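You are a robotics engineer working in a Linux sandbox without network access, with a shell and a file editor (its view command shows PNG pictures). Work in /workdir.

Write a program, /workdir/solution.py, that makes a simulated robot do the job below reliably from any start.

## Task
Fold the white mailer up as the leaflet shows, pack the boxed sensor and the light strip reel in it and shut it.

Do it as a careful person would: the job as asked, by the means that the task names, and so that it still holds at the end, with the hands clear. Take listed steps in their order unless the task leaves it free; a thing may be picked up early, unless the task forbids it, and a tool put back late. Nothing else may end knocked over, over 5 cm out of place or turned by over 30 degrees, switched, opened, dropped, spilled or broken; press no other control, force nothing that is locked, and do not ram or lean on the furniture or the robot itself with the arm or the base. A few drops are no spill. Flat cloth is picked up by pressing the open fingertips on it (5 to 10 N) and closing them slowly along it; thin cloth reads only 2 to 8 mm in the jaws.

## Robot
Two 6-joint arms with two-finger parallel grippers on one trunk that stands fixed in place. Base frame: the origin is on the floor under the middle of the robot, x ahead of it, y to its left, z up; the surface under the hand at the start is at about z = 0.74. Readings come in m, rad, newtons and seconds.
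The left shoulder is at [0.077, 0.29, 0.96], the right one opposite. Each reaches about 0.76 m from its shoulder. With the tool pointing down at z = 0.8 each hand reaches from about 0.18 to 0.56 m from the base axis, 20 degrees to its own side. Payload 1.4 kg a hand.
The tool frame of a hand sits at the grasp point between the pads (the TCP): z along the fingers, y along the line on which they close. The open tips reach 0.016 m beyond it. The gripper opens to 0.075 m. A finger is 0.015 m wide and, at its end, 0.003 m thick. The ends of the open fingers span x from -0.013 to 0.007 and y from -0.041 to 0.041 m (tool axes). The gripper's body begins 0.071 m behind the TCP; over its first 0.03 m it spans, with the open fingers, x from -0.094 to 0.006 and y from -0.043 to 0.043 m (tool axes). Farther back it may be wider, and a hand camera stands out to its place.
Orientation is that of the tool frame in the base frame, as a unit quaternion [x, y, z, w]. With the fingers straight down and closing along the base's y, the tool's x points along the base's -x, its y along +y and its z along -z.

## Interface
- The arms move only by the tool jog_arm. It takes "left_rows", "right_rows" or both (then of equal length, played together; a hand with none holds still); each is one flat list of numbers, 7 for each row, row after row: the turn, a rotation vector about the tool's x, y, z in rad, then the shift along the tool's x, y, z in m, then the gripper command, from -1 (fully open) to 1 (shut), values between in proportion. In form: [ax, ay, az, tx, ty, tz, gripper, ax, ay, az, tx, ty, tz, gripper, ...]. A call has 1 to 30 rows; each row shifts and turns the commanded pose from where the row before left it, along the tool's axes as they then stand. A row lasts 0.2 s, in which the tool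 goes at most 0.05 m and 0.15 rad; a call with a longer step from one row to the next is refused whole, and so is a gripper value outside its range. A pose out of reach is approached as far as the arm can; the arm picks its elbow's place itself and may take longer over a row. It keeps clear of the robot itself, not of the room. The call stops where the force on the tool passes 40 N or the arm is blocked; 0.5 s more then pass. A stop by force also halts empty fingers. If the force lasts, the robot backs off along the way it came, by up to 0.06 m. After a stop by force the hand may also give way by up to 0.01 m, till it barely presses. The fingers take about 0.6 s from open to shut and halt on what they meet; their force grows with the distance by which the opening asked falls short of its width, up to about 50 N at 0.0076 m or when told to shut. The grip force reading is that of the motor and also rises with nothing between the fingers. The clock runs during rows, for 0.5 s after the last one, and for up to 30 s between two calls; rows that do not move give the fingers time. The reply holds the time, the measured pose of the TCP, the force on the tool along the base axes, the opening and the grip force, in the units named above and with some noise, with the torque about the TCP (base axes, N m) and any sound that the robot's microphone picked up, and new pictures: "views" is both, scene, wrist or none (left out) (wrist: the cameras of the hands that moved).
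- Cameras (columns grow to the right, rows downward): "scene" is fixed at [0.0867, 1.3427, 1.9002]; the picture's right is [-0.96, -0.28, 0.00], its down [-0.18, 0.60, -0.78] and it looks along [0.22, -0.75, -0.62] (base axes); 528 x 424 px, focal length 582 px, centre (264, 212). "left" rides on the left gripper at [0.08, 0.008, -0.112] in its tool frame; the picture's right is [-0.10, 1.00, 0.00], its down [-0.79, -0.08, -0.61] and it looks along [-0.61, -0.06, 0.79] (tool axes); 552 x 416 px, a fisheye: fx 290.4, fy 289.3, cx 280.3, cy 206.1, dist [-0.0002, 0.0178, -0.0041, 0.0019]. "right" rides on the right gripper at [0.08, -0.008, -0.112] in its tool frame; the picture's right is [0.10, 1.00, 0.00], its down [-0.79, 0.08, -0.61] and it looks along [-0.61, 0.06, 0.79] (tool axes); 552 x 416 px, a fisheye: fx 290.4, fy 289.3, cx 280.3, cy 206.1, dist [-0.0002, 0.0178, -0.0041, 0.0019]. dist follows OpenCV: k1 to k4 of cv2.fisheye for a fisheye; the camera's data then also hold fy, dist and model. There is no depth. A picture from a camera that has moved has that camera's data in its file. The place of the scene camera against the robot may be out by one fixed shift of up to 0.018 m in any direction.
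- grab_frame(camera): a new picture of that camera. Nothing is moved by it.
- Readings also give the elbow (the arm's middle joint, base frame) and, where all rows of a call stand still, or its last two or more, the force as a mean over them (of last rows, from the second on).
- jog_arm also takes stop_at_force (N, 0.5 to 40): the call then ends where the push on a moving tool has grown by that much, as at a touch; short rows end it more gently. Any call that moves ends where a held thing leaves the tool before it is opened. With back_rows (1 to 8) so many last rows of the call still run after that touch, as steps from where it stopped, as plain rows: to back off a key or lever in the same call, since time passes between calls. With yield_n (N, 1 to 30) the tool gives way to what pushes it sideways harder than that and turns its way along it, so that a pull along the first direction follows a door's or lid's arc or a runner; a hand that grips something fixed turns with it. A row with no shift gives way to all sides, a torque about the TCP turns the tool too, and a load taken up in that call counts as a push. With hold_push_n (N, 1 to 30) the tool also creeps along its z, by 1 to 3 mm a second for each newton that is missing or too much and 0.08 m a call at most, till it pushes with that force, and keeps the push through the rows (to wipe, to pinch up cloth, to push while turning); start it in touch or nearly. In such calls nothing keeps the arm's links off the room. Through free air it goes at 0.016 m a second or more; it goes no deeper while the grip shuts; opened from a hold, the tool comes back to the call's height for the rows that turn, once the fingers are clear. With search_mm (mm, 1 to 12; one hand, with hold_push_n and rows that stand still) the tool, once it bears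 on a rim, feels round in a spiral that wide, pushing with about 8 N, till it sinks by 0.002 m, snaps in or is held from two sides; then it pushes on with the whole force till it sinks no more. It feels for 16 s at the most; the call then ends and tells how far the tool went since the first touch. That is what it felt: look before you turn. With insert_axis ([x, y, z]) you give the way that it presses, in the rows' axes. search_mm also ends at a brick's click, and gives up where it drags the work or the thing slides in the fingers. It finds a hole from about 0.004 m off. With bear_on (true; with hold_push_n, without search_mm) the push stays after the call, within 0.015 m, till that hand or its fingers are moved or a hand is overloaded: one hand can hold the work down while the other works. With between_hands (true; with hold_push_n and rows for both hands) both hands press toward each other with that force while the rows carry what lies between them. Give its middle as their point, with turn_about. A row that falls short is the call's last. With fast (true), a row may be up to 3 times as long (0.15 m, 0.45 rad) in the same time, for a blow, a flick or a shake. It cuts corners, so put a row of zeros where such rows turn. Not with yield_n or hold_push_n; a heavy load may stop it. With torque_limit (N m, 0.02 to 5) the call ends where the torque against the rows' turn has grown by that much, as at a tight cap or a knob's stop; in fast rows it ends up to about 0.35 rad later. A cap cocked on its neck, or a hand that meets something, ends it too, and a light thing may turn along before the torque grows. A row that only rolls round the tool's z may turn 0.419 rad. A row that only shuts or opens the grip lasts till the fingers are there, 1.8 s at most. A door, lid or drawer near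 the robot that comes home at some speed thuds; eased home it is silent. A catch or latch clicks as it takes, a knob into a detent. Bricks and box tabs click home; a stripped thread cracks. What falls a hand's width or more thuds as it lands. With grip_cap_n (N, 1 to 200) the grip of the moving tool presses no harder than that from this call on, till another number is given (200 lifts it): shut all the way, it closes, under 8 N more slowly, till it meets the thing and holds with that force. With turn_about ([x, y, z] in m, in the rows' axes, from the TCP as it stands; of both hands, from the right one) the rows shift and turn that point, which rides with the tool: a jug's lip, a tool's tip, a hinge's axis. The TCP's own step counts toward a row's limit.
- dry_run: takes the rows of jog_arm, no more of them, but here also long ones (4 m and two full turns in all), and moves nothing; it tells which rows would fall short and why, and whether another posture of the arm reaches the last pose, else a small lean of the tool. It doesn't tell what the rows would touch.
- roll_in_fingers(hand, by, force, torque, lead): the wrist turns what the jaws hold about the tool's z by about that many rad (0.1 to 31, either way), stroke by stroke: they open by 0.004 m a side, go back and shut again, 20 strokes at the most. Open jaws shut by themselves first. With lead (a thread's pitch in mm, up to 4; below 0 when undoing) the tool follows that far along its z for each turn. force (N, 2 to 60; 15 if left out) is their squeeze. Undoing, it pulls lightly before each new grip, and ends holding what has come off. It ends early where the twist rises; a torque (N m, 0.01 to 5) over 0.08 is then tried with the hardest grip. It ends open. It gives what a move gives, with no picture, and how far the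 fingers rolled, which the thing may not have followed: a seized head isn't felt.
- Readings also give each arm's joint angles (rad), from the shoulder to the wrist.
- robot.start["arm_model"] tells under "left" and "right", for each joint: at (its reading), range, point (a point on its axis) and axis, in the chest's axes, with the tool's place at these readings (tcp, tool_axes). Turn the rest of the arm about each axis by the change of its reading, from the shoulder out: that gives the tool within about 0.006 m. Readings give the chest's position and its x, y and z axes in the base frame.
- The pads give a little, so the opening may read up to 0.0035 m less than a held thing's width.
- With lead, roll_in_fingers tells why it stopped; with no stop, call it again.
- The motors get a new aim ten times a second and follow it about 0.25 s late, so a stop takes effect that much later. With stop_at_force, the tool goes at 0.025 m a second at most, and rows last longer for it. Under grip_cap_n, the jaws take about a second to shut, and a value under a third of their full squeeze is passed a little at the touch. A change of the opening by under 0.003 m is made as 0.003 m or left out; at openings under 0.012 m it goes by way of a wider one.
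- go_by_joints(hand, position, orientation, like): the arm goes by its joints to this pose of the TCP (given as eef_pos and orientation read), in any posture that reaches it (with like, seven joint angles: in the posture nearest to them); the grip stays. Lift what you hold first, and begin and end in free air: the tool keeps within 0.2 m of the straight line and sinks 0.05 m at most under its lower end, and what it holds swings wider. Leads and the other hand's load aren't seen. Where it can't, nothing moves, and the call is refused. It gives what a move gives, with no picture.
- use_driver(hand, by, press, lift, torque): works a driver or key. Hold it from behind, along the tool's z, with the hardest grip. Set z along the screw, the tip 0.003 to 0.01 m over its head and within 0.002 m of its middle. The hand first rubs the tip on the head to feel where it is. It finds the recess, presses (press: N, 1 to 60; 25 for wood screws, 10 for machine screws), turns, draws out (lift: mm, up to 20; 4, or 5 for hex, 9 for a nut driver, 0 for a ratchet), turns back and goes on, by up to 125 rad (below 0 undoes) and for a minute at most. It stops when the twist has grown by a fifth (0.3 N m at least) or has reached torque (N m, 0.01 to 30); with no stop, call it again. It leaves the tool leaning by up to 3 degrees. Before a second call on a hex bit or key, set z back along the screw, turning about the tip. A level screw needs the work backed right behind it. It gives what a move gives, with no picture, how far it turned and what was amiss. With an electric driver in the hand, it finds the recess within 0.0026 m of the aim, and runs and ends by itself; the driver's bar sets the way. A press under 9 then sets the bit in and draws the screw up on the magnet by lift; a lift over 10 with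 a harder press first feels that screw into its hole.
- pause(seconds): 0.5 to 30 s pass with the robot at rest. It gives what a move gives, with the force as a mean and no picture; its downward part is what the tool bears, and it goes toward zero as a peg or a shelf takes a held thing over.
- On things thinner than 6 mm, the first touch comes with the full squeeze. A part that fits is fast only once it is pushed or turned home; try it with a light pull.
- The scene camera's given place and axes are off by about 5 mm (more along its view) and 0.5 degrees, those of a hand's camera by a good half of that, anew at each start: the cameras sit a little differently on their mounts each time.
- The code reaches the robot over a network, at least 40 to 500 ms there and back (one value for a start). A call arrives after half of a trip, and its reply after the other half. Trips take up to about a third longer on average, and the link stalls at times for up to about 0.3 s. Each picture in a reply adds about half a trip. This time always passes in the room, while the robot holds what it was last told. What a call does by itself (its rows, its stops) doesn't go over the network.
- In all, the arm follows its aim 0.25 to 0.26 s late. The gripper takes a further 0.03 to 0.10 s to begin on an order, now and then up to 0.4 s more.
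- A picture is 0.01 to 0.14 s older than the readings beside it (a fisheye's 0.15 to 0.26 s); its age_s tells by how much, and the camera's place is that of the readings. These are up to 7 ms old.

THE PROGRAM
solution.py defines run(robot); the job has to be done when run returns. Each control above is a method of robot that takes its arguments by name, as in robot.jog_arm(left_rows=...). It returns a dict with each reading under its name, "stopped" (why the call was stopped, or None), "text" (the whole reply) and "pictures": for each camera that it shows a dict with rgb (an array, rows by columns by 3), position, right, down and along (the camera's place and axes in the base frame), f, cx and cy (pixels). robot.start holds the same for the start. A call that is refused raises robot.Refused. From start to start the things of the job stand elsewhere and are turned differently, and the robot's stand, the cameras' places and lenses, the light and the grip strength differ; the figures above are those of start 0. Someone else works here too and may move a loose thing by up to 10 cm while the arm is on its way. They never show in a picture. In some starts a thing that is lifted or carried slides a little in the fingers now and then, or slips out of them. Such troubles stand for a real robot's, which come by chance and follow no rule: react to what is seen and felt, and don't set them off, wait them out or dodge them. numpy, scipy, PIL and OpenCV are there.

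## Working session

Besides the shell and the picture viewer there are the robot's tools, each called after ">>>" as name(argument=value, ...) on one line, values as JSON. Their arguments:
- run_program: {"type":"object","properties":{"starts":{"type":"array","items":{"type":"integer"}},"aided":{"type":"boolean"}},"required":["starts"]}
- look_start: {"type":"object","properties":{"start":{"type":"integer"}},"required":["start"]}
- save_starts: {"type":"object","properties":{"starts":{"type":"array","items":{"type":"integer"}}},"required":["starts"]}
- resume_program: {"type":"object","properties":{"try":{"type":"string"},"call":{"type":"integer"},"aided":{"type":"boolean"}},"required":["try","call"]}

Start 0 reads:
t: 0.0
left_eef_pos: [0.3066, 0.1348, 0.9518]
left_orientation: [0.006, 1.0, 0.001, 0.005]
left_force: [-0.3, -0.1, 0.2]
left_wrist_torque: [-0.01, -0.02, 0.02]
left_finger_gap: 0.0751
left_finger_force: 0.0
left_joint angles: [0.522, 0.234, 0.0, 1.674, 1.225, 1.578, 0.51]
left_elbow: [0.1299, 0.26, 1.217]
right_eef_pos: [0.2775, -0.4412, 1.0034]
right_orientation: [0.004, 1.0, -0.004, -0.004]
right_force: [-0.1, -0.6, 0.4]
right_wrist_torque: [-0.04, 0.01, -0.04]
right_finger_gap: 0.0751
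right_finger_force: 0.0
right_joint angles: [-0.489, 0.103, 0.0, 1.627, 1.417, 1.583, -0.482]
right_elbow: [0.1011, -0.322, 1.2232]
chest position: [-0.0002, 0.0, 0.96]
chest axes: [[1.0, -0.0004, 0.0], [0.0004, 1.0, 0.0], [0.0, 0.0, 1.0]]
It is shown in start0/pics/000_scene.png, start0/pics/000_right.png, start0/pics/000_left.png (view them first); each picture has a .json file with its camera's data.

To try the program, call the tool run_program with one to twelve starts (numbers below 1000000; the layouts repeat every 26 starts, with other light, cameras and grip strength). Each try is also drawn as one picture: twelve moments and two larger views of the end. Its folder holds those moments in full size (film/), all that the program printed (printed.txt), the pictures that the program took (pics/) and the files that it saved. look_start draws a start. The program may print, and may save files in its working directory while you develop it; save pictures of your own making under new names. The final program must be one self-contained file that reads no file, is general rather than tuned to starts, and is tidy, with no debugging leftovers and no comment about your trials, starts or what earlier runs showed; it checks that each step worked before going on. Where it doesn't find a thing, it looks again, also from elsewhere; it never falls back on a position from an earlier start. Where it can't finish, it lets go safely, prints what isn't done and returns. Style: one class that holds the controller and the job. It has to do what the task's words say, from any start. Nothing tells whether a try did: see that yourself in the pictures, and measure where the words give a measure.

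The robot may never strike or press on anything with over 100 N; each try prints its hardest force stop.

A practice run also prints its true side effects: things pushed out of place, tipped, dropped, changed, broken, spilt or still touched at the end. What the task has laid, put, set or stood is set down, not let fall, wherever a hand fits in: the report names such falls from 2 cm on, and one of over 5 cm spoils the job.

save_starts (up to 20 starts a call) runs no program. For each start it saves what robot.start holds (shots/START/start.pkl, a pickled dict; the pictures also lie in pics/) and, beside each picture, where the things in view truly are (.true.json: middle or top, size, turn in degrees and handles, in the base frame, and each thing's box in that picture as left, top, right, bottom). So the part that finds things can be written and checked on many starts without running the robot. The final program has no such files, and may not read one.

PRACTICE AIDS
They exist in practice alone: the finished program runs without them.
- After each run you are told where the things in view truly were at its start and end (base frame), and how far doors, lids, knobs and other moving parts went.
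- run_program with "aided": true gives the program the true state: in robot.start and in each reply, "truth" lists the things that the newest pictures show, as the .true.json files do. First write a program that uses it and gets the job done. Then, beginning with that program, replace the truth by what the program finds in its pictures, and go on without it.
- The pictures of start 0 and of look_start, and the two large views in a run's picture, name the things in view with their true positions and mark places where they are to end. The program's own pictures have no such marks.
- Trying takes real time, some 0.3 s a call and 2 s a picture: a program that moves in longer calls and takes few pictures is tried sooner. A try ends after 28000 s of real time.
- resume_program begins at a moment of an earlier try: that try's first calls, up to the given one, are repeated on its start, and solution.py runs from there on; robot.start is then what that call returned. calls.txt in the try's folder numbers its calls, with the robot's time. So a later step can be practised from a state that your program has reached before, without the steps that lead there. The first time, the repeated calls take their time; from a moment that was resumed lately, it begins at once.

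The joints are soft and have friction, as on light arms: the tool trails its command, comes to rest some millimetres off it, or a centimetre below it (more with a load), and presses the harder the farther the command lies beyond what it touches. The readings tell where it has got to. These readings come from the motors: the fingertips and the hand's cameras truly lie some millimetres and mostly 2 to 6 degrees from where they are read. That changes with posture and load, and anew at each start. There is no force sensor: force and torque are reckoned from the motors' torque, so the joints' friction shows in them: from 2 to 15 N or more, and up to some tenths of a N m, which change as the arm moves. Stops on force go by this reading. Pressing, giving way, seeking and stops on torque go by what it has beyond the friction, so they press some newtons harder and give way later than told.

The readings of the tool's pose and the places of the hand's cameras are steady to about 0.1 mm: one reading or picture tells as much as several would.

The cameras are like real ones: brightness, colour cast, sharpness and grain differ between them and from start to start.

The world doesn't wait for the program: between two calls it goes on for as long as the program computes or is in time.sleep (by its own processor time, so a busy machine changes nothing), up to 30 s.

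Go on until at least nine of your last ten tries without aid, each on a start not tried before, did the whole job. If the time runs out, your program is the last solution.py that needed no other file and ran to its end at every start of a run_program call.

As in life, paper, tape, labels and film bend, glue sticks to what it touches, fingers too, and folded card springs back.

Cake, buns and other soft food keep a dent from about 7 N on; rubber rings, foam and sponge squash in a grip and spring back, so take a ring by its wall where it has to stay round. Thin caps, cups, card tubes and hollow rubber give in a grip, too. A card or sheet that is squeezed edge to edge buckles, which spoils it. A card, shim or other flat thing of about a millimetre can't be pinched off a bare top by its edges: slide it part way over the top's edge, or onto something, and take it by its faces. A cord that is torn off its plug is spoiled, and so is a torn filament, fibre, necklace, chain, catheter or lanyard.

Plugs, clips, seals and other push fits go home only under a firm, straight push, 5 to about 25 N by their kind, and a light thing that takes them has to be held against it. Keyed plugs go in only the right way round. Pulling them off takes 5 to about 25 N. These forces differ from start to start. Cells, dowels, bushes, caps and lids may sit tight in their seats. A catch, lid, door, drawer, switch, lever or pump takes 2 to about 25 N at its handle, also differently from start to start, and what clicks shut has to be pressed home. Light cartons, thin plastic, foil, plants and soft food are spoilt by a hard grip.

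```bash
cd /workdir; ls -laR . | head -50; cat start0/pics/*.json; nproc; free -g; python3 -c "import cv2, numpy, scipy; print(cv2.__version__, numpy.__version__, scipy.__version__)"
```

```text
.:
total 16
drwxr-xr-x  4 agent agent 4096 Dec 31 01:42 .
drwxr-xr-x 22 root  root  4096 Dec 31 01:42 ..
drwxr-xr-x  2 agent agent 4096 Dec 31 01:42 pics
drwxr-xr-x  3 agent agent 4096 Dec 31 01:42 start0

./pics:
total 8
drwxr-xr-x 2 agent agent 4096 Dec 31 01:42 .
drwxr-xr-x 4 agent agent 4096 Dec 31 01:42 ..

./start0:
total 12
drwxr-xr-x 3 agent agent 4096 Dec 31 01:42 .
drwxr-xr-x 4 agent agent 4096 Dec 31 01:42 ..
drwxr-xr-x 2 agent agent 4096 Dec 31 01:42 pics

./start0/pics:
total 968
drwxr-xr-x 2 agent agent   4096 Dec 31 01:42 .
drwxr-xr-x 3 agent agent   4096 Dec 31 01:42 ..
-rw-r--r-- 1 agent agent    276 Jan  1  1970 000_left.json
-rw-r--r-- 1 agent agent 320619 Jan  1  1970 000_left.png
-rw-r--r-- 1 agent agent    276 Jan  1  1970 000_right.json
-rw-r--r-- 1 agent agent 289641 Jan  1  1970 000_right.png
-rw-r--r-- 1 agent agent    198 Jan  1  1970 000_scene.json
-rw-r--r-- 1 agent agent 355245 Jan  1  1970 000_scene.png
{"position": [0.2252, 0.1429, 1.0621], "right": [0.1108, 0.9938, 0.0027], "down": [0.7797, -0.0886, 0.6199], "along": [0.6164, -0.0666, -0.7846], "f": 290.4, "cx": 280.3, "cy": 206.1, "fy": 289.3, "dist": [-0.0002, 0.0178, -0.0041, 0.0019], "model": "fisheye", "age_s": 0.191}{"position": [0.1984, -0.447, 1.1158], "right": [-0.0883, 0.9961, -0.0069], "down": [0.7937, 0.0746, 0.6038], "along": [0.6019, 0.0478, -0.7971], "f": 290.4, "cx": 280.3, "cy": 206.1, "fy": 289.3, "dist": [-0.0002, 0.0178, -0.0041, 0.0019], "model": "fisheye", "age_s": 0.252}{"position": [0.0867, 1.3427, 1.9002], "right": [-0.9587, -0.2843, 0.0], "down": [-0.1777, 0.5991, -0.7807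], "along": [0.222, -0.7485, -0.6249], "f": 582.5, "cx": 264.0, "cy": 212.0, "age_s": 0.056}2
               total        used        free      shared  buff/cache   available
Mem:               3           0           3           0           0           3
Swap:              0           0           0
4.12.0 2.3.5 1.16.1
```

View /workdir/start0/pics/000_scene.png

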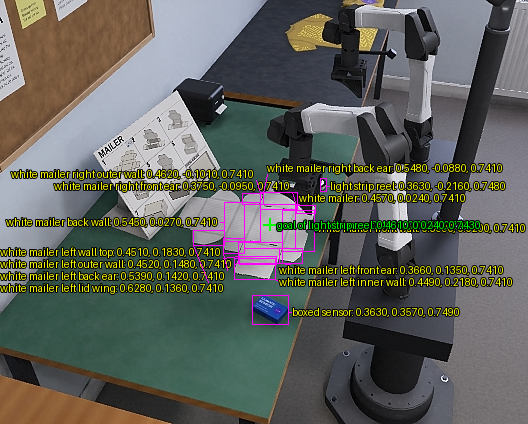

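View /workdir/start0/pics/000_right.png

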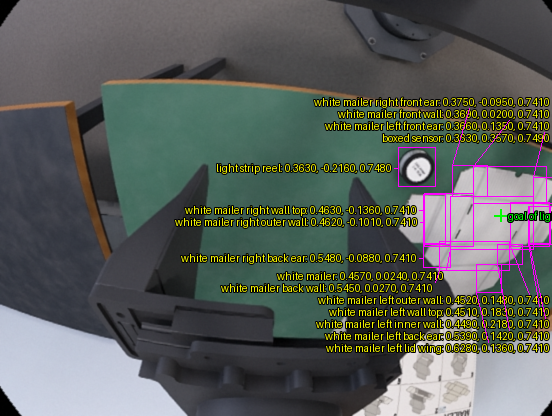

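View /workdir/start0/pics/000_left.png

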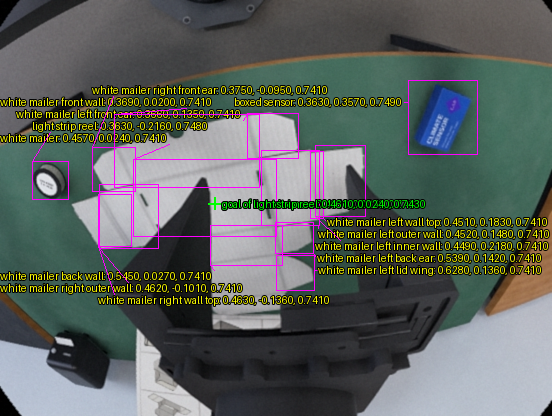

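>>> save_starts(starts=[0,1,2,3,4,5,6,7,8,9,10,11,12])

```text
shots/0: start.pkl, pics/000_scene.true.json, pics/000_right.true.json, pics/000_left.true.json
shots/1: start.pkl, pics/000_scene.true.json, pics/000_right.true.json, pics/000_left.true.json
shots/2: start.pkl, pics/000_scene.true.json, pics/000_right.true.json, pics/000_left.true.json
shots/3: start.pkl, pics/000_scene.true.json, pics/000_right.true.json, pics/000_left.true.json
shots/4: start.pkl, pics/000_scene.true.json, pics/000_right.true.json, pics/000_left.true.json
shots/5: start.pkl, pics/000_scene.true.json, pics/000_right.true.json, pics/000_left.true.json
shots/6: start.pkl, pics/000_scene.true.json, pics/000_right.true.json, pics/000_left.true.json
shots/7: start.pkl, pics/000_scene.true.json, pics/000_right.true.json, pics/000_left.true.json
shots/8: start.pkl, pics/000_scene.true.json, pics/000_right.true.json, pics/000_left.true.json
shots/9: start.pkl, pics/000_scene.true.json, pics/000_right.true.json, pics/000_left.true.json
shots/10: start.pkl, pics/000_scene.true.json, pics/000_right.true.json, pics/000_left.true.json
shots/11: start.pkl, pics/000_scene.true.json, pics/000_right.true.json, pics/000_left.true.json
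shots/12: start.pkl, pics/000_scene.true.json, pics/000_right.true.json, pics/000_left.true.json
```

>>> look_start(start=1)

```text
t: 0.0
left_eef_pos: [0.2249, 0.504, 0.9697]
left_orientation: [-0.005, 1.0, 0.002, -0.004]
left_force: [0.4, -0.5, -0.7]
left_wrist_torque: [0.01, 0.02, -0.01]
left_finger_gap: 0.075
left_finger_force: 0.1
left_joint angles: [-0.771, 0.08, 0.0, 1.784, 1.281, 1.58, -0.761]
left_elbow: [0.09, 0.3289, 1.2229]
right_eef_pos: [0.2894, -0.415, 0.9739]
right_orientation: [0.005, 1.0, -0.003, -0.01]
right_force: [-0.4, -0.4, 0.1]
right_wrist_torque: [0.02, 0.02, 0.01]
right_finger_gap: 0.075
right_finger_force: 0.0
right_joint angles: [-0.393, 0.108, 0.0, 1.738, 1.311, 1.583, -0.382]
right_elbow: [0.105, -0.3192, 1.222]
chest position: [-0.0001, -0.0, 0.96]
chest axes: [[1.0, -0.0004, 0.0], [0.0004, 1.0, 0.0], [0.0, 0.0, 1.0]]
pictures: runs/002_start1/pics/000_scene.png, runs/002_start1/pics/000_right.png, runs/002_start1/pics/000_left.png
```

```bash
cd /workdir; ls -R shots/0; cat shots/0/pics/000_scene.true.json | python3 -m json.tool | head -150; python3 -c "
import pickle
d=pickle.load(open('shots/0/start.pkl','rb'))
for k,v in d.items():
    if k=='pictures':
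        for c,p in v.items(): print(c,{a:(b if a!='rgb' else b.shape) for a,b in p.items()})
    else: print(k,v)
"
```

```text
shots/0:
pics
start.pkl

shots/0/pics:
000_left.json
000_left.png
000_left.true.json
000_right.json
000_right.png
000_right.true.json
000_scene.json
000_scene.png
000_scene.true.json
{
    "time_s": 0.0,
    "things": [
        {
            "name": "white mailer",
            "centre": [
                0.457,
                0.024,
                0.741
            ],
            "size": [
                0.186,
                0.113,
                0.003
            ],
            "yaw": -88.0,
            "tilt": 0,
            "foot_top_z": [
                0.74,
                0.743
            ],
            "box": [
                244,
                204,
                295,
                248
            ]
        },
        {
            "name": "boxed sensor",
            "centre": [
                0.363,
                0.357,
                0.749
            ],
            "size": [
                0.08,
                0.05,
                0.019
            ],
            "yaw": 161.0,
            "tilt": 0,
            "foot_top_z": [
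                0.74,
                0.759
            ],
            "box": [
                252,
                295,
                288,
                324
            ]
        },
        {
            "name": "white mailer inside",
            "top": [
                0.461,
                0.024,
                0.743
            ],
            "size": [
                0.142,
                0.086
            ],
            "yaw": -88.0
        },
        {
            "name": "light strip reel",
            "centre": [
                0.363,
                -0.216,
                0.748
            ],
            "size": [
                0.056,
                0.056,
                0.017
            ],
            "yaw": 54.0,
            "tilt": 0,
            "foot_top_z": [
                0.74,
                0.757
            ],
            "box": [
                320,
                178,
                326,
                191
            ]
        },
        {
            "name": "white mailer left front ear",
            "centre": [
                0.366,
                0.135,
                0.741
            ],
            "handles": [
                [
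                    0.369,
                    0.155,
                    0.741
                ]
            ],
            "moves": "turns",
            "axis": [
                1.0,
                0.04,
                0.0
            ],
            "pivot": [
                0.365,
                0.11,
                0.741
            ],
            "now": -0.0,
            "shut_open": [
                90.0,
                0.0
            ],
            "box": [
                279,
                248,
                302,
                263
            ]
        },
        {
            "name": "white mailer front wall",
            "centre": [
                0.369,
                0.02,
                0.741
            ],
            "moves": "turns",
            "axis": [
                -0.04,
                1.0,
                0.0
            ],
            "pivot": [
                0.401,
                0.021,
                0.741
            ],
            "now": 0.0,
            "shut_open": [
                90.0,
                0.0
stopped None
text t: 0.0
left_eef_pos: [0.3066, 0.1348, 0.9518]
left_orientation: [0.006, 1.0, 0.001, 0.005]
left_force: [-0.3, -0.1, 0.2]
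left_wrist_torque: [-0.01, -0.02, 0.02]
left_finger_gap: 0.0751
left_finger_force: 0.0
left_joint angles: [0.522, 0.234, 0.0, 1.674, 1.225, 1.578, 0.51]
left_elbow: [0.1299, 0.26, 1.217]
right_eef_pos: [0.2775, -0.4412, 1.0034]
right_orientation: [0.004, 1.0, -0.004, -0.004]
right_force: [-0.1, -0.6, 0.4]
right_wrist_torque: [-0.04, 0.01, -0.04]
right_finger_gap: 0.0751
right_finger_force: 0.0
right_joint angles: [-0.489, 0.103, 0.0, 1.627, 1.417, 1.583, -0.482]
right_elbow: [0.1011, -0.322, 1.2232]
chest position: [-0.0002, 0.0, 0.96]
chest axes: [[1.0, -0.0004, 0.0], [0.0004, 1.0, 0.0], [0.0, 0.0, 1.0]]
t 0.0
left_eef_pos [0.3066, 0.1348, 0.9518]
left_orientation [0.006, 1.0, 0.001, 0.005]
left_force [-0.3, -0.1, 0.2]
left_wrist_torque [-0.01, -0.02, 0.02]
left_finger_gap 0.0751
left_finger_force 0.0
left_joint angles [0.522, 0.234, 0.0, 1.674, 1.225, 1.578, 0.51]
left_elbow [0.1299, 0.26, 1.217]
right_eef_pos [0.2775, -0.4412, 1.0034]
right_orientation [0.004, 1.0, -0.004, -0.004]
right_force [-0.1, -0.6, 0.4]
right_wrist_torque [-0.04, 0.01, -0.04]
right_finger_gap 0.0751
right_finger_force 0.0
right_joint angles [-0.489, 0.103, 0.0, 1.627, 1.417, 1.583, -0.482]
right_elbow [0.1011, -0.322, 1.2232]
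chest position [-0.0002, 0.0, 0.96]
chest axes [[1.0, -0.0004, 0.0], [0.0004, 1.0, 0.0], [0.0, 0.0, 1.0]]
scene {'position': array([0.0867, 1.3427, 1.9002]), 'right': array([-0.9587, -0.2843,  0.    ]), 'down': array([-0.1777,  0.5991, -0.7807]), 'along': array([ 0.222 , -0.7485, -0.6249]), 'f': 582.5, 'cx': 264.0, 'cy': 212.0, 'age_s': 0.056, 'rgb': (424, 528, 3)}
right {'position': array([ 0.1984, -0.447 ,  1.1158]), 'right': array([-0.0883,  0.9961, -0.0069]), 'down': array([0.7937, 0.0746, 0.6038]), 'along': array([ 0.6019,  0.0478, -0.7971]), 'f': 290.4, 'cx': 280.3, 'cy': 206.1, 'fy': 289.3, 'dist': array([-0.0002,  0.0178, -0.0041,  0.0019]), 'model': 'fisheye', 'age_s': 0.252, 'rgb': (416, 552, 3)}
left {'position': array([0.2252, 0.1429, 1.0621]), 'right': array([0.1108, 0.9938, 0.0027]), 'down': array([ 0.7797, -0.0886,  0.6199]), 'along': array([ 0.6164, -0.0666, -0.7846]), 'f': 290.4, 'cx': 280.3, 'cy': 206.1, 'fy': 289.3, 'dist': array([-0.0002,  0.0178, -0.0041,  0.0019]), 'model': 'fisheye', 'age_s': 0.191, 'rgb': (416, 552, 3)}
arm_model {'left': {'at': [0.52185, 0.23335, 0.0, 1.67412, 1.2254, 1.57743, 0.50946], 'range': [[-2.58309, 3.01942], [-1.53589, 2.05949], [0.0, 0.0], [0.03491, 3.05433], [-1.53589, 1.53589], [0.03491, 3.10669], [-2.05949, 2.05949]], 'point': [[0.06, 0.3, -0.0409], [0.0773, 0.29, 0.0], [0.0773, 0.29, 0.0], [0.1302, 0.2596, 0.2568], [0.3479, 0.1344, 0.2326], [0.3827, 0.1144, 0.1589], [0.3489, 0.1342, 0.1233]], 'axis': [[0.0, 0.0, -1.0], [0.4985, 0.8669, 0.0], [0.0, 0.0, 0.0], [0.4985, 0.8669, 0.0], [0.4985, 0.8669, 0.0], [0.8669, -0.4985, 0.0089], [-0.011, -0.0013, 0.9999]], 'slides': [False, False, False, False, False, False, False], 'tcp': [0.3063, 0.1349, -0.0082], 'tool_axes': [[-0.9999, 0.0123, -0.011], [0.0123, 0.9999, 0.0015],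 [0.011, 0.0013, -0.9999]]}, 'right': {'at': [-0.48922, 0.10263, 0.0, 1.62647, 1.41668, 1.58232, -0.48136], 'range': [[-2.58309, 3.01942], [-1.53589, 2.05949], [0.0, 0.0], [0.03491, 3.05433], [-1.53589, 1.53589], [0.03491, 3.10669], [-2.05949, 2.05949]], 'point': [[0.06, -0.3, -0.0409], [0.0777, -0.3094, 0.0], [0.0777, -0.3094, 0.0], [0.1015, -0.3221, 0.2626], [0.3234, -0.4402, 0.2832], [0.358, -0.4587, 0.2091], [0.3228, -0.4404, 0.1739]], 'axis': [[0.0, 0.0, 1.0], [0.47, 0.8827, 0.0], [0.0, 0.0, 0.0], [0.47, 0.8827, 0.0], [0.47, 0.8827, 0.0], [-0.8827, 0.47, 0.0042], [-0.0091, -0.0083, -0.9999]], 'slides': [False, False, False, False, False, False, False], 'tcp': [0.2776, -0.4411, 0.0434], 'tool_axes': [[-0.9999, 0.0079, 0.0091], [0.0079, 0.9999, -0.0084], [-0.0091, -0.0083, -0.9999]]}}
```

>>> save_starts(starts=[13,14,15,16,17,18,19,20,21,22,23,24,25])

```text
shots/13: start.pkl, pics/000_scene.true.json, pics/000_right.true.json, pics/000_left.true.json
shots/14: start.pkl, pics/000_scene.true.json, pics/000_right.true.json, pics/000_left.true.json
shots/15: start.pkl, pics/000_scene.true.json, pics/000_right.true.json, pics/000_left.true.json
shots/16: start.pkl, pics/000_scene.true.json, pics/000_right.true.json, pics/000_left.true.json
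shots/17: start.pkl, pics/000_scene.true.json, pics/000_right.true.json, pics/000_left.true.json
shots/18: start.pkl, pics/000_scene.true.json, pics/000_right.true.json, pics/000_left.true.json
shots/19: start.pkl, pics/000_scene.true.json, pics/000_right.true.json, pics/000_left.true.json
shots/20: start.pkl, pics/000_scene.true.json, pics/000_right.true.json, pics/000_left.true.json
shots/21: start.pkl, pics/000_scene.true.json, pics/000_right.true.json, pics/000_left.true.json
shots/22: start.pkl, pics/000_scene.true.json, pics/000_right.true.json, pics/000_left.true.json
shots/23: start.pkl, pics/000_scene.true.json, pics/000_right.true.json, pics/000_left.true.json
shots/24: start.pkl, pics/000_scene.true.json, pics/000_right.true.json, pics/000_left.true.json
shots/25: start.pkl, pics/000_scene.true.json, pics/000_right.true.json, pics/000_left.true.json
```

```bash
cd /workdir; python3 -c "
import json
for c in ['scene','left']:
  d=json.load(open('shots/0/pics/000_%s.true.json'%c))
  print(c, [k for k in d])
  for t in d['things']: print(t)
print()
for s in range(26):
  T={}
  for c in ['scene','left','right']:
    for t in json.load(open('shots/%d/pics/000_%s.true.json'%(s,c)))['things']: T[t['name']]=t
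  print(s, [(n,T[n]['centre'],T[n]['size'],T[n]['yaw']) for n in T if 'size' in T[n] and 'centre' in T[n]])
"
python3 - <<'E'
import pickle, numpy as np
from PIL import Image
ims=[pickle.load(open(f'/workdir/shots/{s}/start.pkl','rb'))['pictures']['scene']['rgb'] for s in range(12)]
Image.fromarray(np.vstack([np.hstack(ims[i*3:i*3+3]) for i in range(4)])).save('/tmp/m.png')
E
```

```text
scene ['time_s', 'things']
{'name': 'white mailer', 'centre': [0.457, 0.024, 0.741], 'size': [0.186, 0.113, 0.003], 'yaw': -88.0, 'tilt': 0, 'foot_top_z': [0.74, 0.743], 'box': [244, 204, 295, 248]}
{'name': 'boxed sensor', 'centre': [0.363, 0.357, 0.749], 'size': [0.08, 0.05, 0.019], 'yaw': 161.0, 'tilt': 0, 'foot_top_z': [0.74, 0.759], 'box': [252, 295, 288, 324]}
{'name': 'white mailer inside', 'top': [0.461, 0.024, 0.743], 'size': [0.142, 0.086], 'yaw': -88.0}
{'name': 'light strip reel', 'centre': [0.363, -0.216, 0.748], 'size': [0.056, 0.056, 0.017], 'yaw': 54.0, 'tilt': 0, 'foot_top_z': [0.74, 0.757], 'box': [320, 178, 326, 191]}
{'name': 'white mailer left front ear', 'centre': [0.366, 0.135, 0.741], 'handles': [[0.369, 0.155, 0.741]], 'moves': 'turns', 'axis': [1.0, 0.04, 0.0], 'pivot': [0.365, 0.11, 0.741], 'now': -0.0, 'shut_open': [90.0, 0.0], 'box': [279, 248, 302, 263]}
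{'name': 'white mailer front wall', 'centre': [0.369, 0.02, 0.741], 'moves': 'turns', 'axis': [-0.04, 1.0, 0.0], 'pivot': [0.401, 0.021, 0.741], 'now': 0.0, 'shut_open': [90.0, 0.0], 'box': [282, 210, 314, 251]}
{'name': 'white mailer left outer wall', 'centre': [0.452, 0.148, 0.741], 'moves': 'turns', 'axis': [1.0, 0.04, 0.0], 'pivot': [0.453, 0.117, 0.741], 'now': -0.0, 'shut_open': [90.0, 0.0], 'box': [238, 242, 282, 263]}
{'name': 'white mailer left wall top', 'centre': [0.451, 0.183, 0.741], 'moves': 'turns', 'axis': [1.0, 0.04, 0.0], 'pivot': [0.451, 0.18, 0.741], 'now': 0.0, 'shut_open': [90.0, 0.0], 'box': [239, 256, 276, 264]}
{'name': 'white mailer left inner wall', 'centre': [0.449, 0.218, 0.741], 'handles': [[0.449, 0.241, 0.741]], 'moves': 'turns', 'axis': [1.0, 0.04, 0.0], 'pivot': [0.451, 0.187, 0.741], 'now': 0.0, 'shut_open': [90.0, 0.0], 'box': [234, 258, 275, 279]}
{'name': 'white mailer left back ear', 'centre': [0.539, 0.142, 0.741], 'handles': [[0.535, 0.161, 0.741]], 'moves': 'turns', 'axis': [1.0, 0.04, 0.0], 'pivot': [0.542, 0.117, 0.741], 'now': 0.0, 'shut_open': [90.0, 0.0], 'box': [223, 238, 244, 253]}
{'name': 'white mailer right front ear', 'centre': [0.375, -0.095, 0.741], 'handles': [[0.38, -0.114, 0.741]], 'moves': 'turns', 'axis': [-1.0, -0.04, 0.0], 'pivot': [0.372, -0.07, 0.741], 'now': -0.0, 'shut_open': [90.0, 0.0], 'box': [296, 205, 315, 213]}
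{'name': 'white mailer back wall', 'centre': [0.545, 0.027, 0.741], 'moves': 'turns', 'axis': [0.04, -1.0, 0.0], 'pivot': [0.514, 0.026, 0.741], 'now': -0.0, 'shut_open': [90.0, 0.0], 'box': [224, 202, 260, 241]}
{'name': 'white mailer right outer wall', 'centre': [0.462, -0.101, 0.741], 'moves': 'turns', 'axis': [-1.0, -0.04, 0.0], 'pivot': [0.461, -0.07, 0.741], 'now': -0.0, 'shut_open': [90.0, 0.0], 'box': [260, 192, 297, 209]}
{'name': 'white mailer right wall top', 'centre': [0.463, -0.136, 0.741], 'moves': 'turns', 'axis': [-1.0, -0.04, 0.0], 'pivot': [0.463, -0.133, 0.741], 'now': 0.0, 'shut_open': [90.0, 0.0]}
{'name': 'white mailer left lid wing', 'centre': [0.628, 0.136, 0.741], 'handles': [[0.638, 0.159, 0.741]], 'moves': 'turns', 'axis': [1.0, 0.04, 0.0], 'pivot': [0.627, 0.112, 0.741], 'now': 0.0, 'shut_open': [90.0, 0.0], 'box': [193, 230, 224, 245]}
{'name': 'white mailer right back ear', 'centre': [0.548, -0.088, 0.741], 'handles': [[0.545, -0.107, 0.741]], 'moves': 'turns', 'axis': [-1.0, -0.04, 0.0], 'pivot': [0.549, -0.063, 0.741], 'now': 0.0, 'shut_open': [90.0, 0.0], 'box': [242, 193, 263, 204]}
left ['time_s', 'things']
{'name': 'white mailer', 'centre': [0.457, 0.024, 0.741], 'size': [0.186, 0.113, 0.003], 'yaw': -88.0, 'tilt': 0, 'foot_top_z': [0.74, 0.743], 'box': [133, 159, 276, 236]}
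{'name': 'boxed sensor', 'centre': [0.363, 0.357, 0.749], 'size': [0.08, 0.05, 0.019], 'yaw': 161.0, 'tilt': 0, 'foot_top_z': [0.74, 0.759], 'box': [408, 80, 477, 154]}
{'name': 'white mailer inside', 'top': [0.461, 0.024, 0.743], 'size': [0.142, 0.086], 'yaw': -88.0}
{'name': 'light strip reel', 'centre': [0.363, -0.216, 0.748], 'size': [0.056, 0.056, 0.017], 'yaw': 54.0, 'tilt': 0, 'foot_top_z': [0.74, 0.757], 'box': [32, 161, 68, 199]}
{'name': 'white mailer left front ear', 'centre': [0.366, 0.135, 0.741], 'handles': [[0.369, 0.155, 0.741]], 'moves': 'turns', 'axis': [1.0, 0.04, 0.0], 'pivot': [0.365, 0.11, 0.741], 'now': -0.0, 'shut_open': [90.0, 0.0], 'box': [247, 113, 298, 158]}
{'name': 'white mailer front wall', 'centre': [0.369, 0.02, 0.741], 'moves': 'turns', 'axis': [-0.04, 1.0, 0.0], 'pivot': [0.401, 0.021, 0.741], 'now': 0.0, 'shut_open': [90.0, 0.0], 'box': [114, 114, 259, 187]}
{'name': 'white mailer left outer wall', 'centre': [0.452, 0.148, 0.741], 'moves': 'turns', 'axis': [1.0, 0.04, 0.0], 'pivot': [0.453, 0.117, 0.741], 'now': -0.0, 'shut_open': [90.0, 0.0], 'box': [261, 150, 319, 225]}
{'name': 'white mailer left wall top', 'centre': [0.451, 0.183, 0.741], 'moves': 'turns', 'axis': [1.0, 0.04, 0.0], 'pivot': [0.451, 0.18, 0.741], 'now': 0.0, 'shut_open': [90.0, 0.0], 'box': [310, 151, 323, 218]}
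{'name': 'white mailer left inner wall', 'centre': [0.449, 0.218, 0.741], 'handles': [[0.449, 0.241, 0.741]], 'moves': 'turns', 'axis': [1.0, 0.04, 0.0], 'pivot': [0.451, 0.187, 0.741], 'now': 0.0, 'shut_open': [90.0, 0.0], 'box': [315, 145, 365, 216]}
{'name': 'white mailer left back ear', 'centre': [0.539, 0.142, 0.741], 'handles': [[0.535, 0.161, 0.741]], 'moves': 'turns', 'axis': [1.0, 0.04, 0.0], 'pivot': [0.542, 0.117, 0.741], 'now': 0.0, 'shut_open': [90.0, 0.0], 'box': [275, 222, 313, 253]}
{'name': 'white mailer right front ear', 'centre': [0.375, -0.095, 0.741], 'handles': [[0.38, -0.114, 0.741]], 'moves': 'turns', 'axis': [-1.0, -0.04, 0.0], 'pivot': [0.372, -0.07, 0.741], 'now': -0.0, 'shut_open': [90.0, 0.0], 'box': [92, 147, 135, 191]}
{'name': 'white mailer back wall', 'centre': [0.545, 0.027, 0.741], 'moves': 'turns', 'axis': [0.04, -1.0, 0.0], 'pivot': [0.514, 0.026, 0.741], 'now': -0.0, 'shut_open': [90.0, 0.0], 'box': [210, 225, 282, 265]}
{'name': 'white mailer right outer wall', 'centre': [0.462, -0.101, 0.741], 'moves': 'turns', 'axis': [-1.0, -0.04, 0.0], 'pivot': [0.461, -0.07, 0.741], 'now': -0.0, 'shut_open': [90.0, 0.0], 'box': [99, 184, 158, 248]}
{'name': 'white mailer right wall top', 'centre': [0.463, -0.136, 0.741], 'moves': 'turns', 'axis': [-1.0, -0.04, 0.0], 'pivot': [0.463, -0.133, 0.741], 'now': 0.0, 'shut_open': [90.0, 0.0], 'box': [98, 194, 131, 246]}
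{'name': 'white mailer left lid wing', 'centre': [0.628, 0.136, 0.741], 'handles': [[0.638, 0.159, 0.741]], 'moves': 'turns', 'axis': [1.0, 0.04, 0.0], 'pivot': [0.627, 0.112, 0.741], 'now': 0.0, 'shut_open': [90.0, 0.0], 'box': [276, 255, 314, 290]}
{'name': 'white mailer right back ear', 'centre': [0.548, -0.088, 0.741], 'handles': [[0.545, -0.107, 0.741]], 'moves': 'turns', 'axis': [-1.0, -0.04, 0.0], 'pivot': [0.549, -0.063, 0.741], 'now': 0.0, 'shut_open': [90.0, 0.0]}

0 [('white mailer', [0.457, 0.024, 0.741], [0.186, 0.113, 0.003], -88.0), ('boxed sensor', [0.363, 0.357, 0.749], [0.08, 0.05, 0.019], 161.0), ('light strip reel', [0.363, -0.216, 0.748], [0.056, 0.056, 0.017], 54.0)]
1 [('white mailer', [0.456, 0.085, 0.741], [0.186, 0.113, 0.003], -97.0), ('boxed sensor', [0.395, 0.417, 0.749], [0.08, 0.05, 0.019], -142.0), ('light strip reel', [0.539, -0.174, 0.748], [0.056, 0.056, 0.017], -31.0)]
2 [('white mailer', [0.456, 0.116, 0.741], [0.186, 0.113, 0.003], -137.0), ('boxed sensor', [0.46, 0.468, 0.749], [0.08, 0.05, 0.019], 9.0), ('light strip reel', [0.37, -0.217, 0.748], [0.056, 0.056, 0.017], -121.0)]
3 [('white mailer', [0.401, -0.038, 0.741], [0.186, 0.113, 0.003], -79.0), ('boxed sensor', [0.419, 0.33, 0.749], [0.08, 0.05, 0.019], 76.0), ('light strip reel', [0.519, -0.44, 0.748], [0.056, 0.056, 0.017], -3.0)]
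4 [('white mailer', [0.518, 0.034, 0.741], [0.186, 0.113, 0.003], 135.0), ('boxed sensor', [0.489, 0.388, 0.749], [0.08, 0.05, 0.019], 149.0), ('light strip reel', [0.567, -0.333, 0.748], [0.056, 0.056, 0.017], 26.0)]
5 [('white mailer', [0.467, 0.018, 0.741], [0.186, 0.113, 0.003], -140.0), ('boxed sensor', [0.532, 0.317, 0.749], [0.08, 0.05, 0.019], -170.0), ('light strip reel', [0.424, -0.33, 0.748], [0.056, 0.056, 0.017], -174.0)]
6 [('white mailer', [0.462, -0.036, 0.741], [0.186, 0.113, 0.003], -114.0), ('boxed sensor', [0.568, 0.343, 0.749], [0.08, 0.05, 0.019], -140.0), ('light strip reel', [0.471, -0.476, 0.748], [0.056, 0.056, 0.017], -149.0)]
7 [('white mailer', [0.469, 0.042, 0.741], [0.186, 0.113, 0.003], -61.0), ('boxed sensor', [0.465, 0.333, 0.749], [0.08, 0.05, 0.019], -42.0), ('light strip reel', [0.523, -0.264, 0.748], [0.056, 0.056, 0.017], -90.0)]
8 [('white mailer', [0.467, 0.103, 0.741], [0.186, 0.113, 0.003], -159.0), ('boxed sensor', [0.414, 0.385, 0.749], [0.08, 0.05, 0.019], 99.0), ('light strip reel', [0.306, -0.225, 0.748], [0.056, 0.056, 0.017], -51.0)]
9 [('white mailer', [0.406, 0.011, 0.741], [0.186, 0.113, 0.003], -68.0), ('boxed sensor', [0.343, 0.439, 0.749], [0.08, 0.05, 0.019], -92.0), ('light strip reel', [0.33, -0.237, 0.748], [0.056, 0.056, 0.017], 27.0)]
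10 [('white mailer', [0.336, -0.157, 0.741], [0.186, 0.113, 0.003], -66.0), ('boxed sensor', [0.484, 0.18, 0.749], [0.08, 0.05, 0.019], 110.0), ('light strip reel', [0.245, -0.411, 0.748], [0.056, 0.056, 0.017], -173.0)]
11 [('white mailer', [0.413, 0.002, 0.741], [0.186, 0.113, 0.003], -74.0), ('boxed sensor', [0.352, 0.436, 0.749], [0.08, 0.05, 0.019], -175.0), ('light strip reel', [0.461, -0.386, 0.748], [0.056, 0.056, 0.017], -156.0)]
12 [('white mailer', [0.428, -0.003, 0.741], [0.186, 0.113, 0.003], -127.0), ('boxed sensor', [0.432, 0.296, 0.749], [0.08, 0.05, 0.019], -180.0), ('light strip reel', [0.419, -0.33, 0.748], [0.056, 0.056, 0.017], -84.0)]
13 [('white mailer', [0.484, -0.093, 0.741], [0.186, 0.113, 0.003], -102.0), ('boxed sensor', [0.55, 0.281, 0.749], [0.08, 0.05, 0.019], 129.0), ('light strip reel', [0.523, -0.411, 0.748], [0.056, 0.056, 0.017], 25.0)]
14 [('white mailer', [0.396, 0.051, 0.741], [0.186, 0.113, 0.003], -131.0), ('boxed sensor', [0.324, 0.305, 0.749], [0.08, 0.05, 0.019], -61.0), ('light strip reel', [0.36, -0.313, 0.748], [0.056, 0.056, 0.017], -136.0)]
15 [('white mailer', [0.47, 0.102, 0.741], [0.186, 0.113, 0.003], -71.0), ('boxed sensor', [0.68, 0.415, 0.749], [0.08, 0.05, 0.019], 106.0), ('light strip reel', [0.435, -0.23, 0.748], [0.056, 0.056, 0.017], -29.0)]
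16 [('white mailer', [0.419, -0.039, 0.741], [0.186, 0.113, 0.003], -60.0), ('boxed sensor', [0.337, 0.268, 0.749], [0.08, 0.05, 0.019], -75.0), ('light strip reel', [0.392, -0.277, 0.748], [0.056, 0.056, 0.017], 128.0)]
17 [('white mailer', [0.432, 0.024, 0.741], [0.186, 0.113, 0.003], -117.0), ('boxed sensor', [0.303, 0.343, 0.749], [0.08, 0.05, 0.019], -128.0), ('light strip reel', [0.49, -0.305, 0.748], [0.056, 0.056, 0.017], 92.0)]
18 [('white mailer', [0.32, -0.019, 0.741], [0.186, 0.113, 0.003], -116.0), ('boxed sensor', [0.322, 0.382, 0.749], [0.08, 0.05, 0.019], 148.0), ('light strip reel', [0.247, -0.312, 0.748], [0.056, 0.056, 0.017], 42.0)]
19 [('white mailer', [0.441, -0.13, 0.741], [0.186, 0.113, 0.003], -79.0), ('boxed sensor', [0.486, 0.329, 0.749], [0.08, 0.05, 0.019], -126.0), ('light strip reel', [0.357, -0.43, 0.748], [0.056, 0.056, 0.017], 13.0)]
20 [('white mailer', [0.334, -0.013, 0.741], [0.186, 0.113, 0.003], -85.0), ('boxed sensor', [0.4, 0.355, 0.749], [0.08, 0.05, 0.019], -26.0), ('light strip reel', [0.322, -0.364, 0.748], [0.056, 0.056, 0.017], -19.0)]
21 [('white mailer', [0.38, 0.116, 0.741], [0.186, 0.113, 0.003], -123.0), ('boxed sensor', [0.357, 0.393, 0.749], [0.08, 0.05, 0.019], 110.0), ('light strip reel', [0.326, -0.184, 0.748], [0.056, 0.056, 0.017], 51.0)]
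22 [('white mailer', [0.475, 0.057, 0.741], [0.186, 0.113, 0.003], -142.0), ('boxed sensor', [0.542, 0.495, 0.749], [0.08, 0.05, 0.019], 132.0), ('light strip reel', [0.432, -0.324, 0.748], [0.056, 0.056, 0.017], -136.0)]
23 [('white mailer', [0.397, 0.14, 0.741], [0.186, 0.113, 0.003], -101.0), ('boxed sensor', [0.361, 0.411, 0.749], [0.08, 0.05, 0.019], -6.0), ('light strip reel', [0.4, -0.319, 0.748], [0.056, 0.056, 0.017], -169.0)]
24 [('white mailer', [0.341, 0.179, 0.741], [0.186, 0.113, 0.003], -162.0), ('boxed sensor', [0.253, 0.402, 0.749], [0.08, 0.05, 0.019], 78.0), ('light strip reel', [0.263, -0.265, 0.748], [0.056, 0.056, 0.017], 138.0)]
25 [('white mailer', [0.327, 0.073, 0.741], [0.186, 0.113, 0.003], -78.0), ('boxed sensor', [0.403, 0.407, 0.749], [0.08, 0.05, 0.019], 154.0), ('light strip reel', [0.484, -0.231, 0.748], [0.056, 0.056, 0.017], -4.0)]
```

View /tmp/m.png

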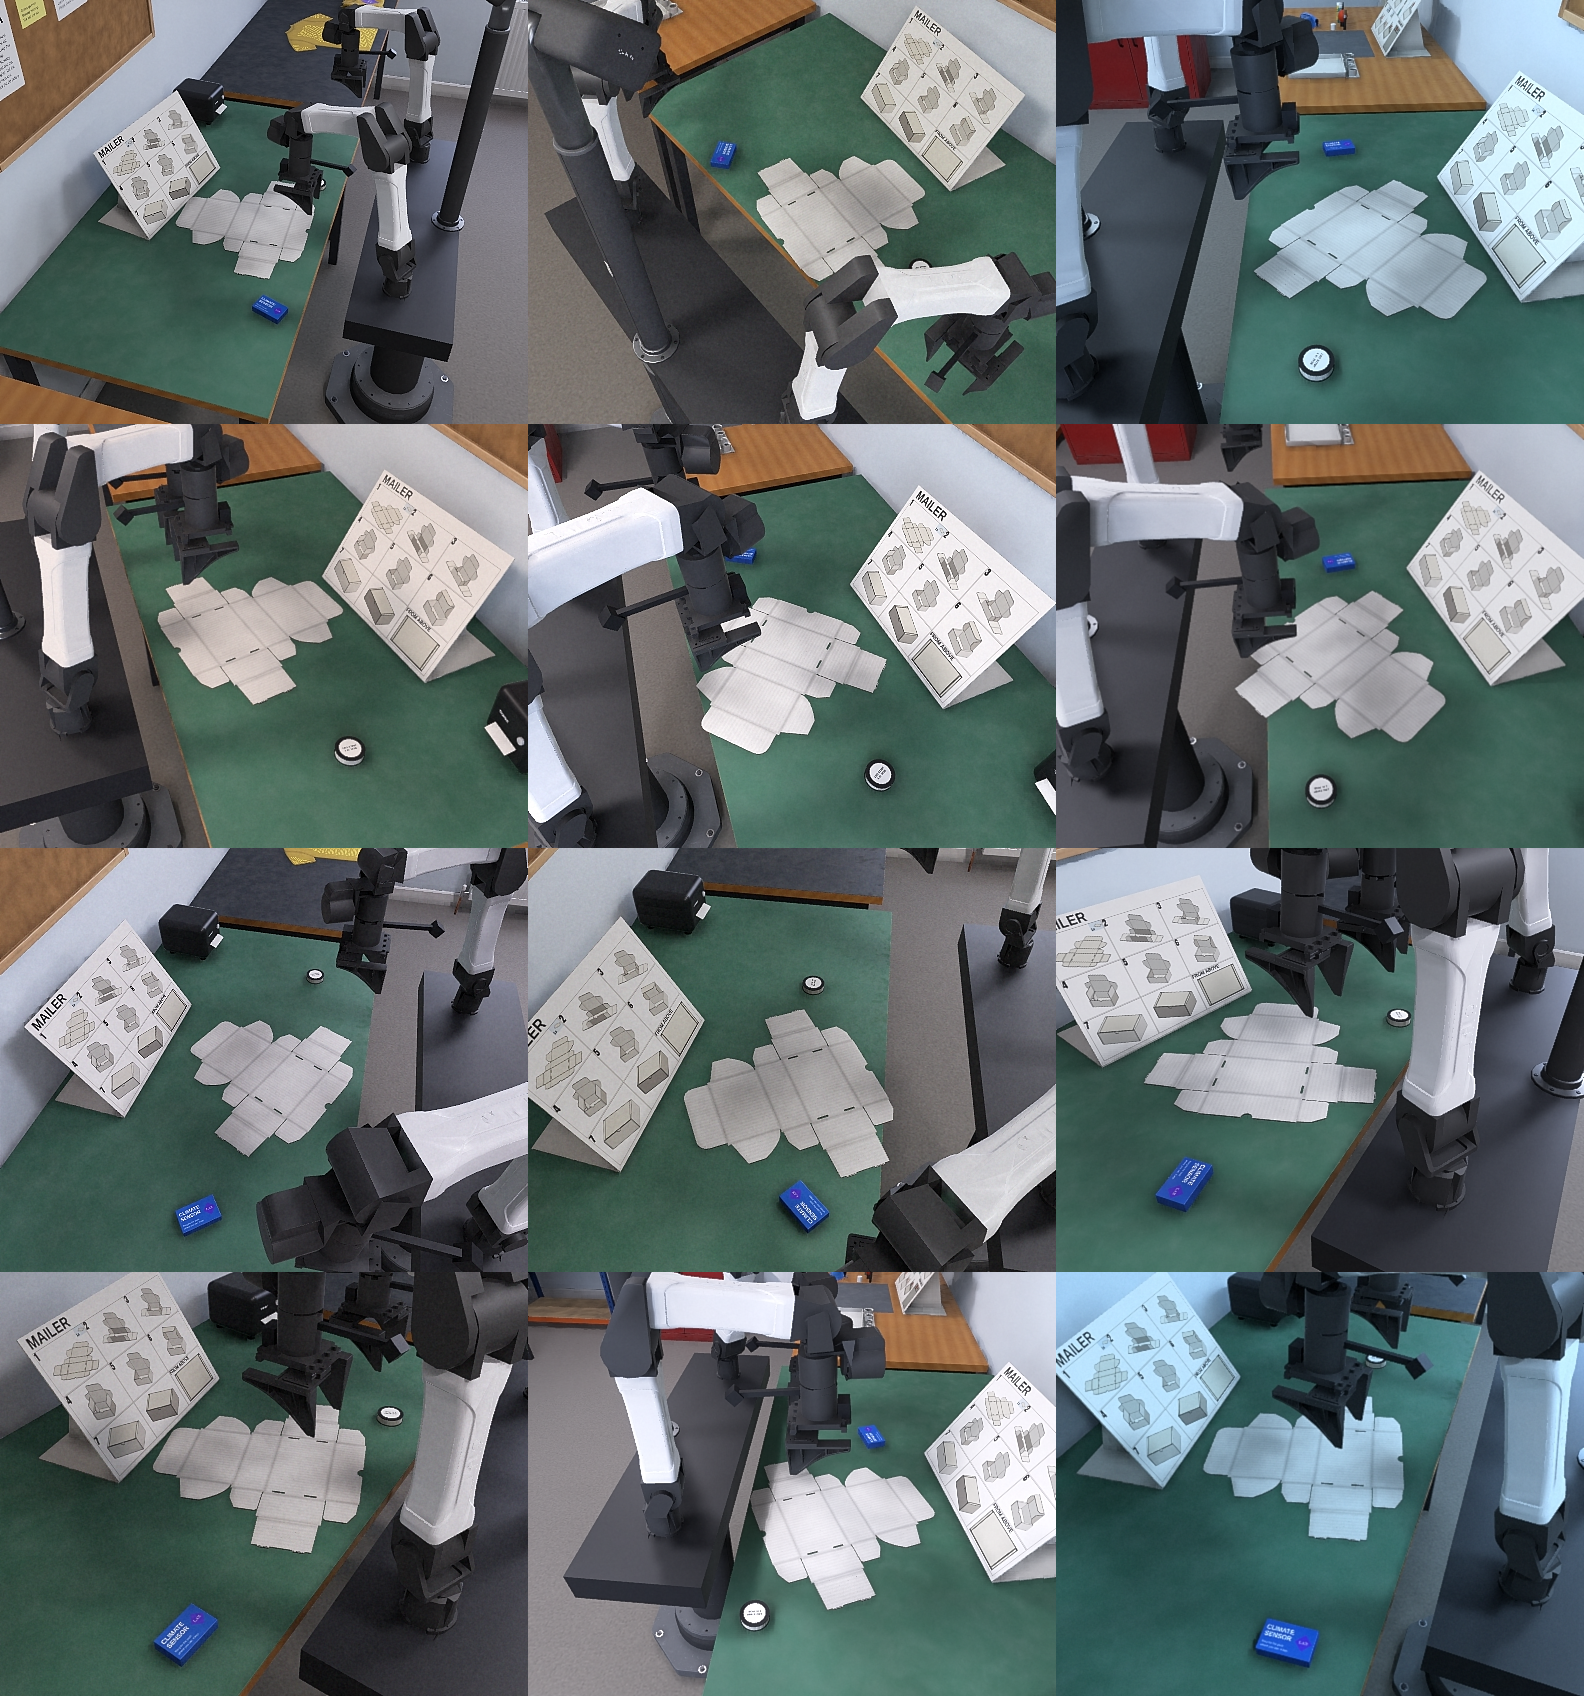

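```bash
cd /workdir; python3 - <<'E'
import pickle, numpy as np, json
from PIL import Image
ims=[pickle.load(open(f'/workdir/shots/{s}/start.pkl','rb'))['pictures']['scene']['rgb'] for s in range(12,26)]
ims.append(ims[0]*0)
Image.fromarray(np.vstack([np.hstack(ims[i*3:i*3+3]) for i in range(5)])).save('/tmp/m.png')
for s in [7]:
  T={}
  for c in ['scene','left','right']:
    for t in json.load(open('shots/%d/pics/000_%s.true.json'%(s,c)))['things']: T[t['name']]=t
  m=T['white mailer']; c=np.array(m['centre']); 
  ax=np.array(T['white mailer front wall']['axis']); 
  a=np.radians(m['yaw']+90)
  R=np.array([[np.cos(a),-np.sin(a),0],[np.sin(a),np.cos(a),0],[0,0,1]])
  for n,t in T.items():
    if 'pivot' in t:
      print(n, 'c',np.round((np.array(t['centre'])-c)@R,3),'p',np.round((np.array(t['pivot'])-c)@R,3),'ax',np.round(np.array(t['axis'])@R,2),t['shut_open'],t['now'],[np.round((np.array(h)-c)@R,3) for h in t.get('handles',[])])
    else: print(t)
names=set()
for s in range(26):
  for c in ['scene','left','right']:
    for t in json.load(open('shots/%d/pics/000_%s.true.json'%(s,c)))['things']: names.add(t['name'])
print(names)
E
```

```text
Traceback (most recent call last):
  File "<stdin>", line 11, in <module>
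KeyError: 'white mailer front wall'
```

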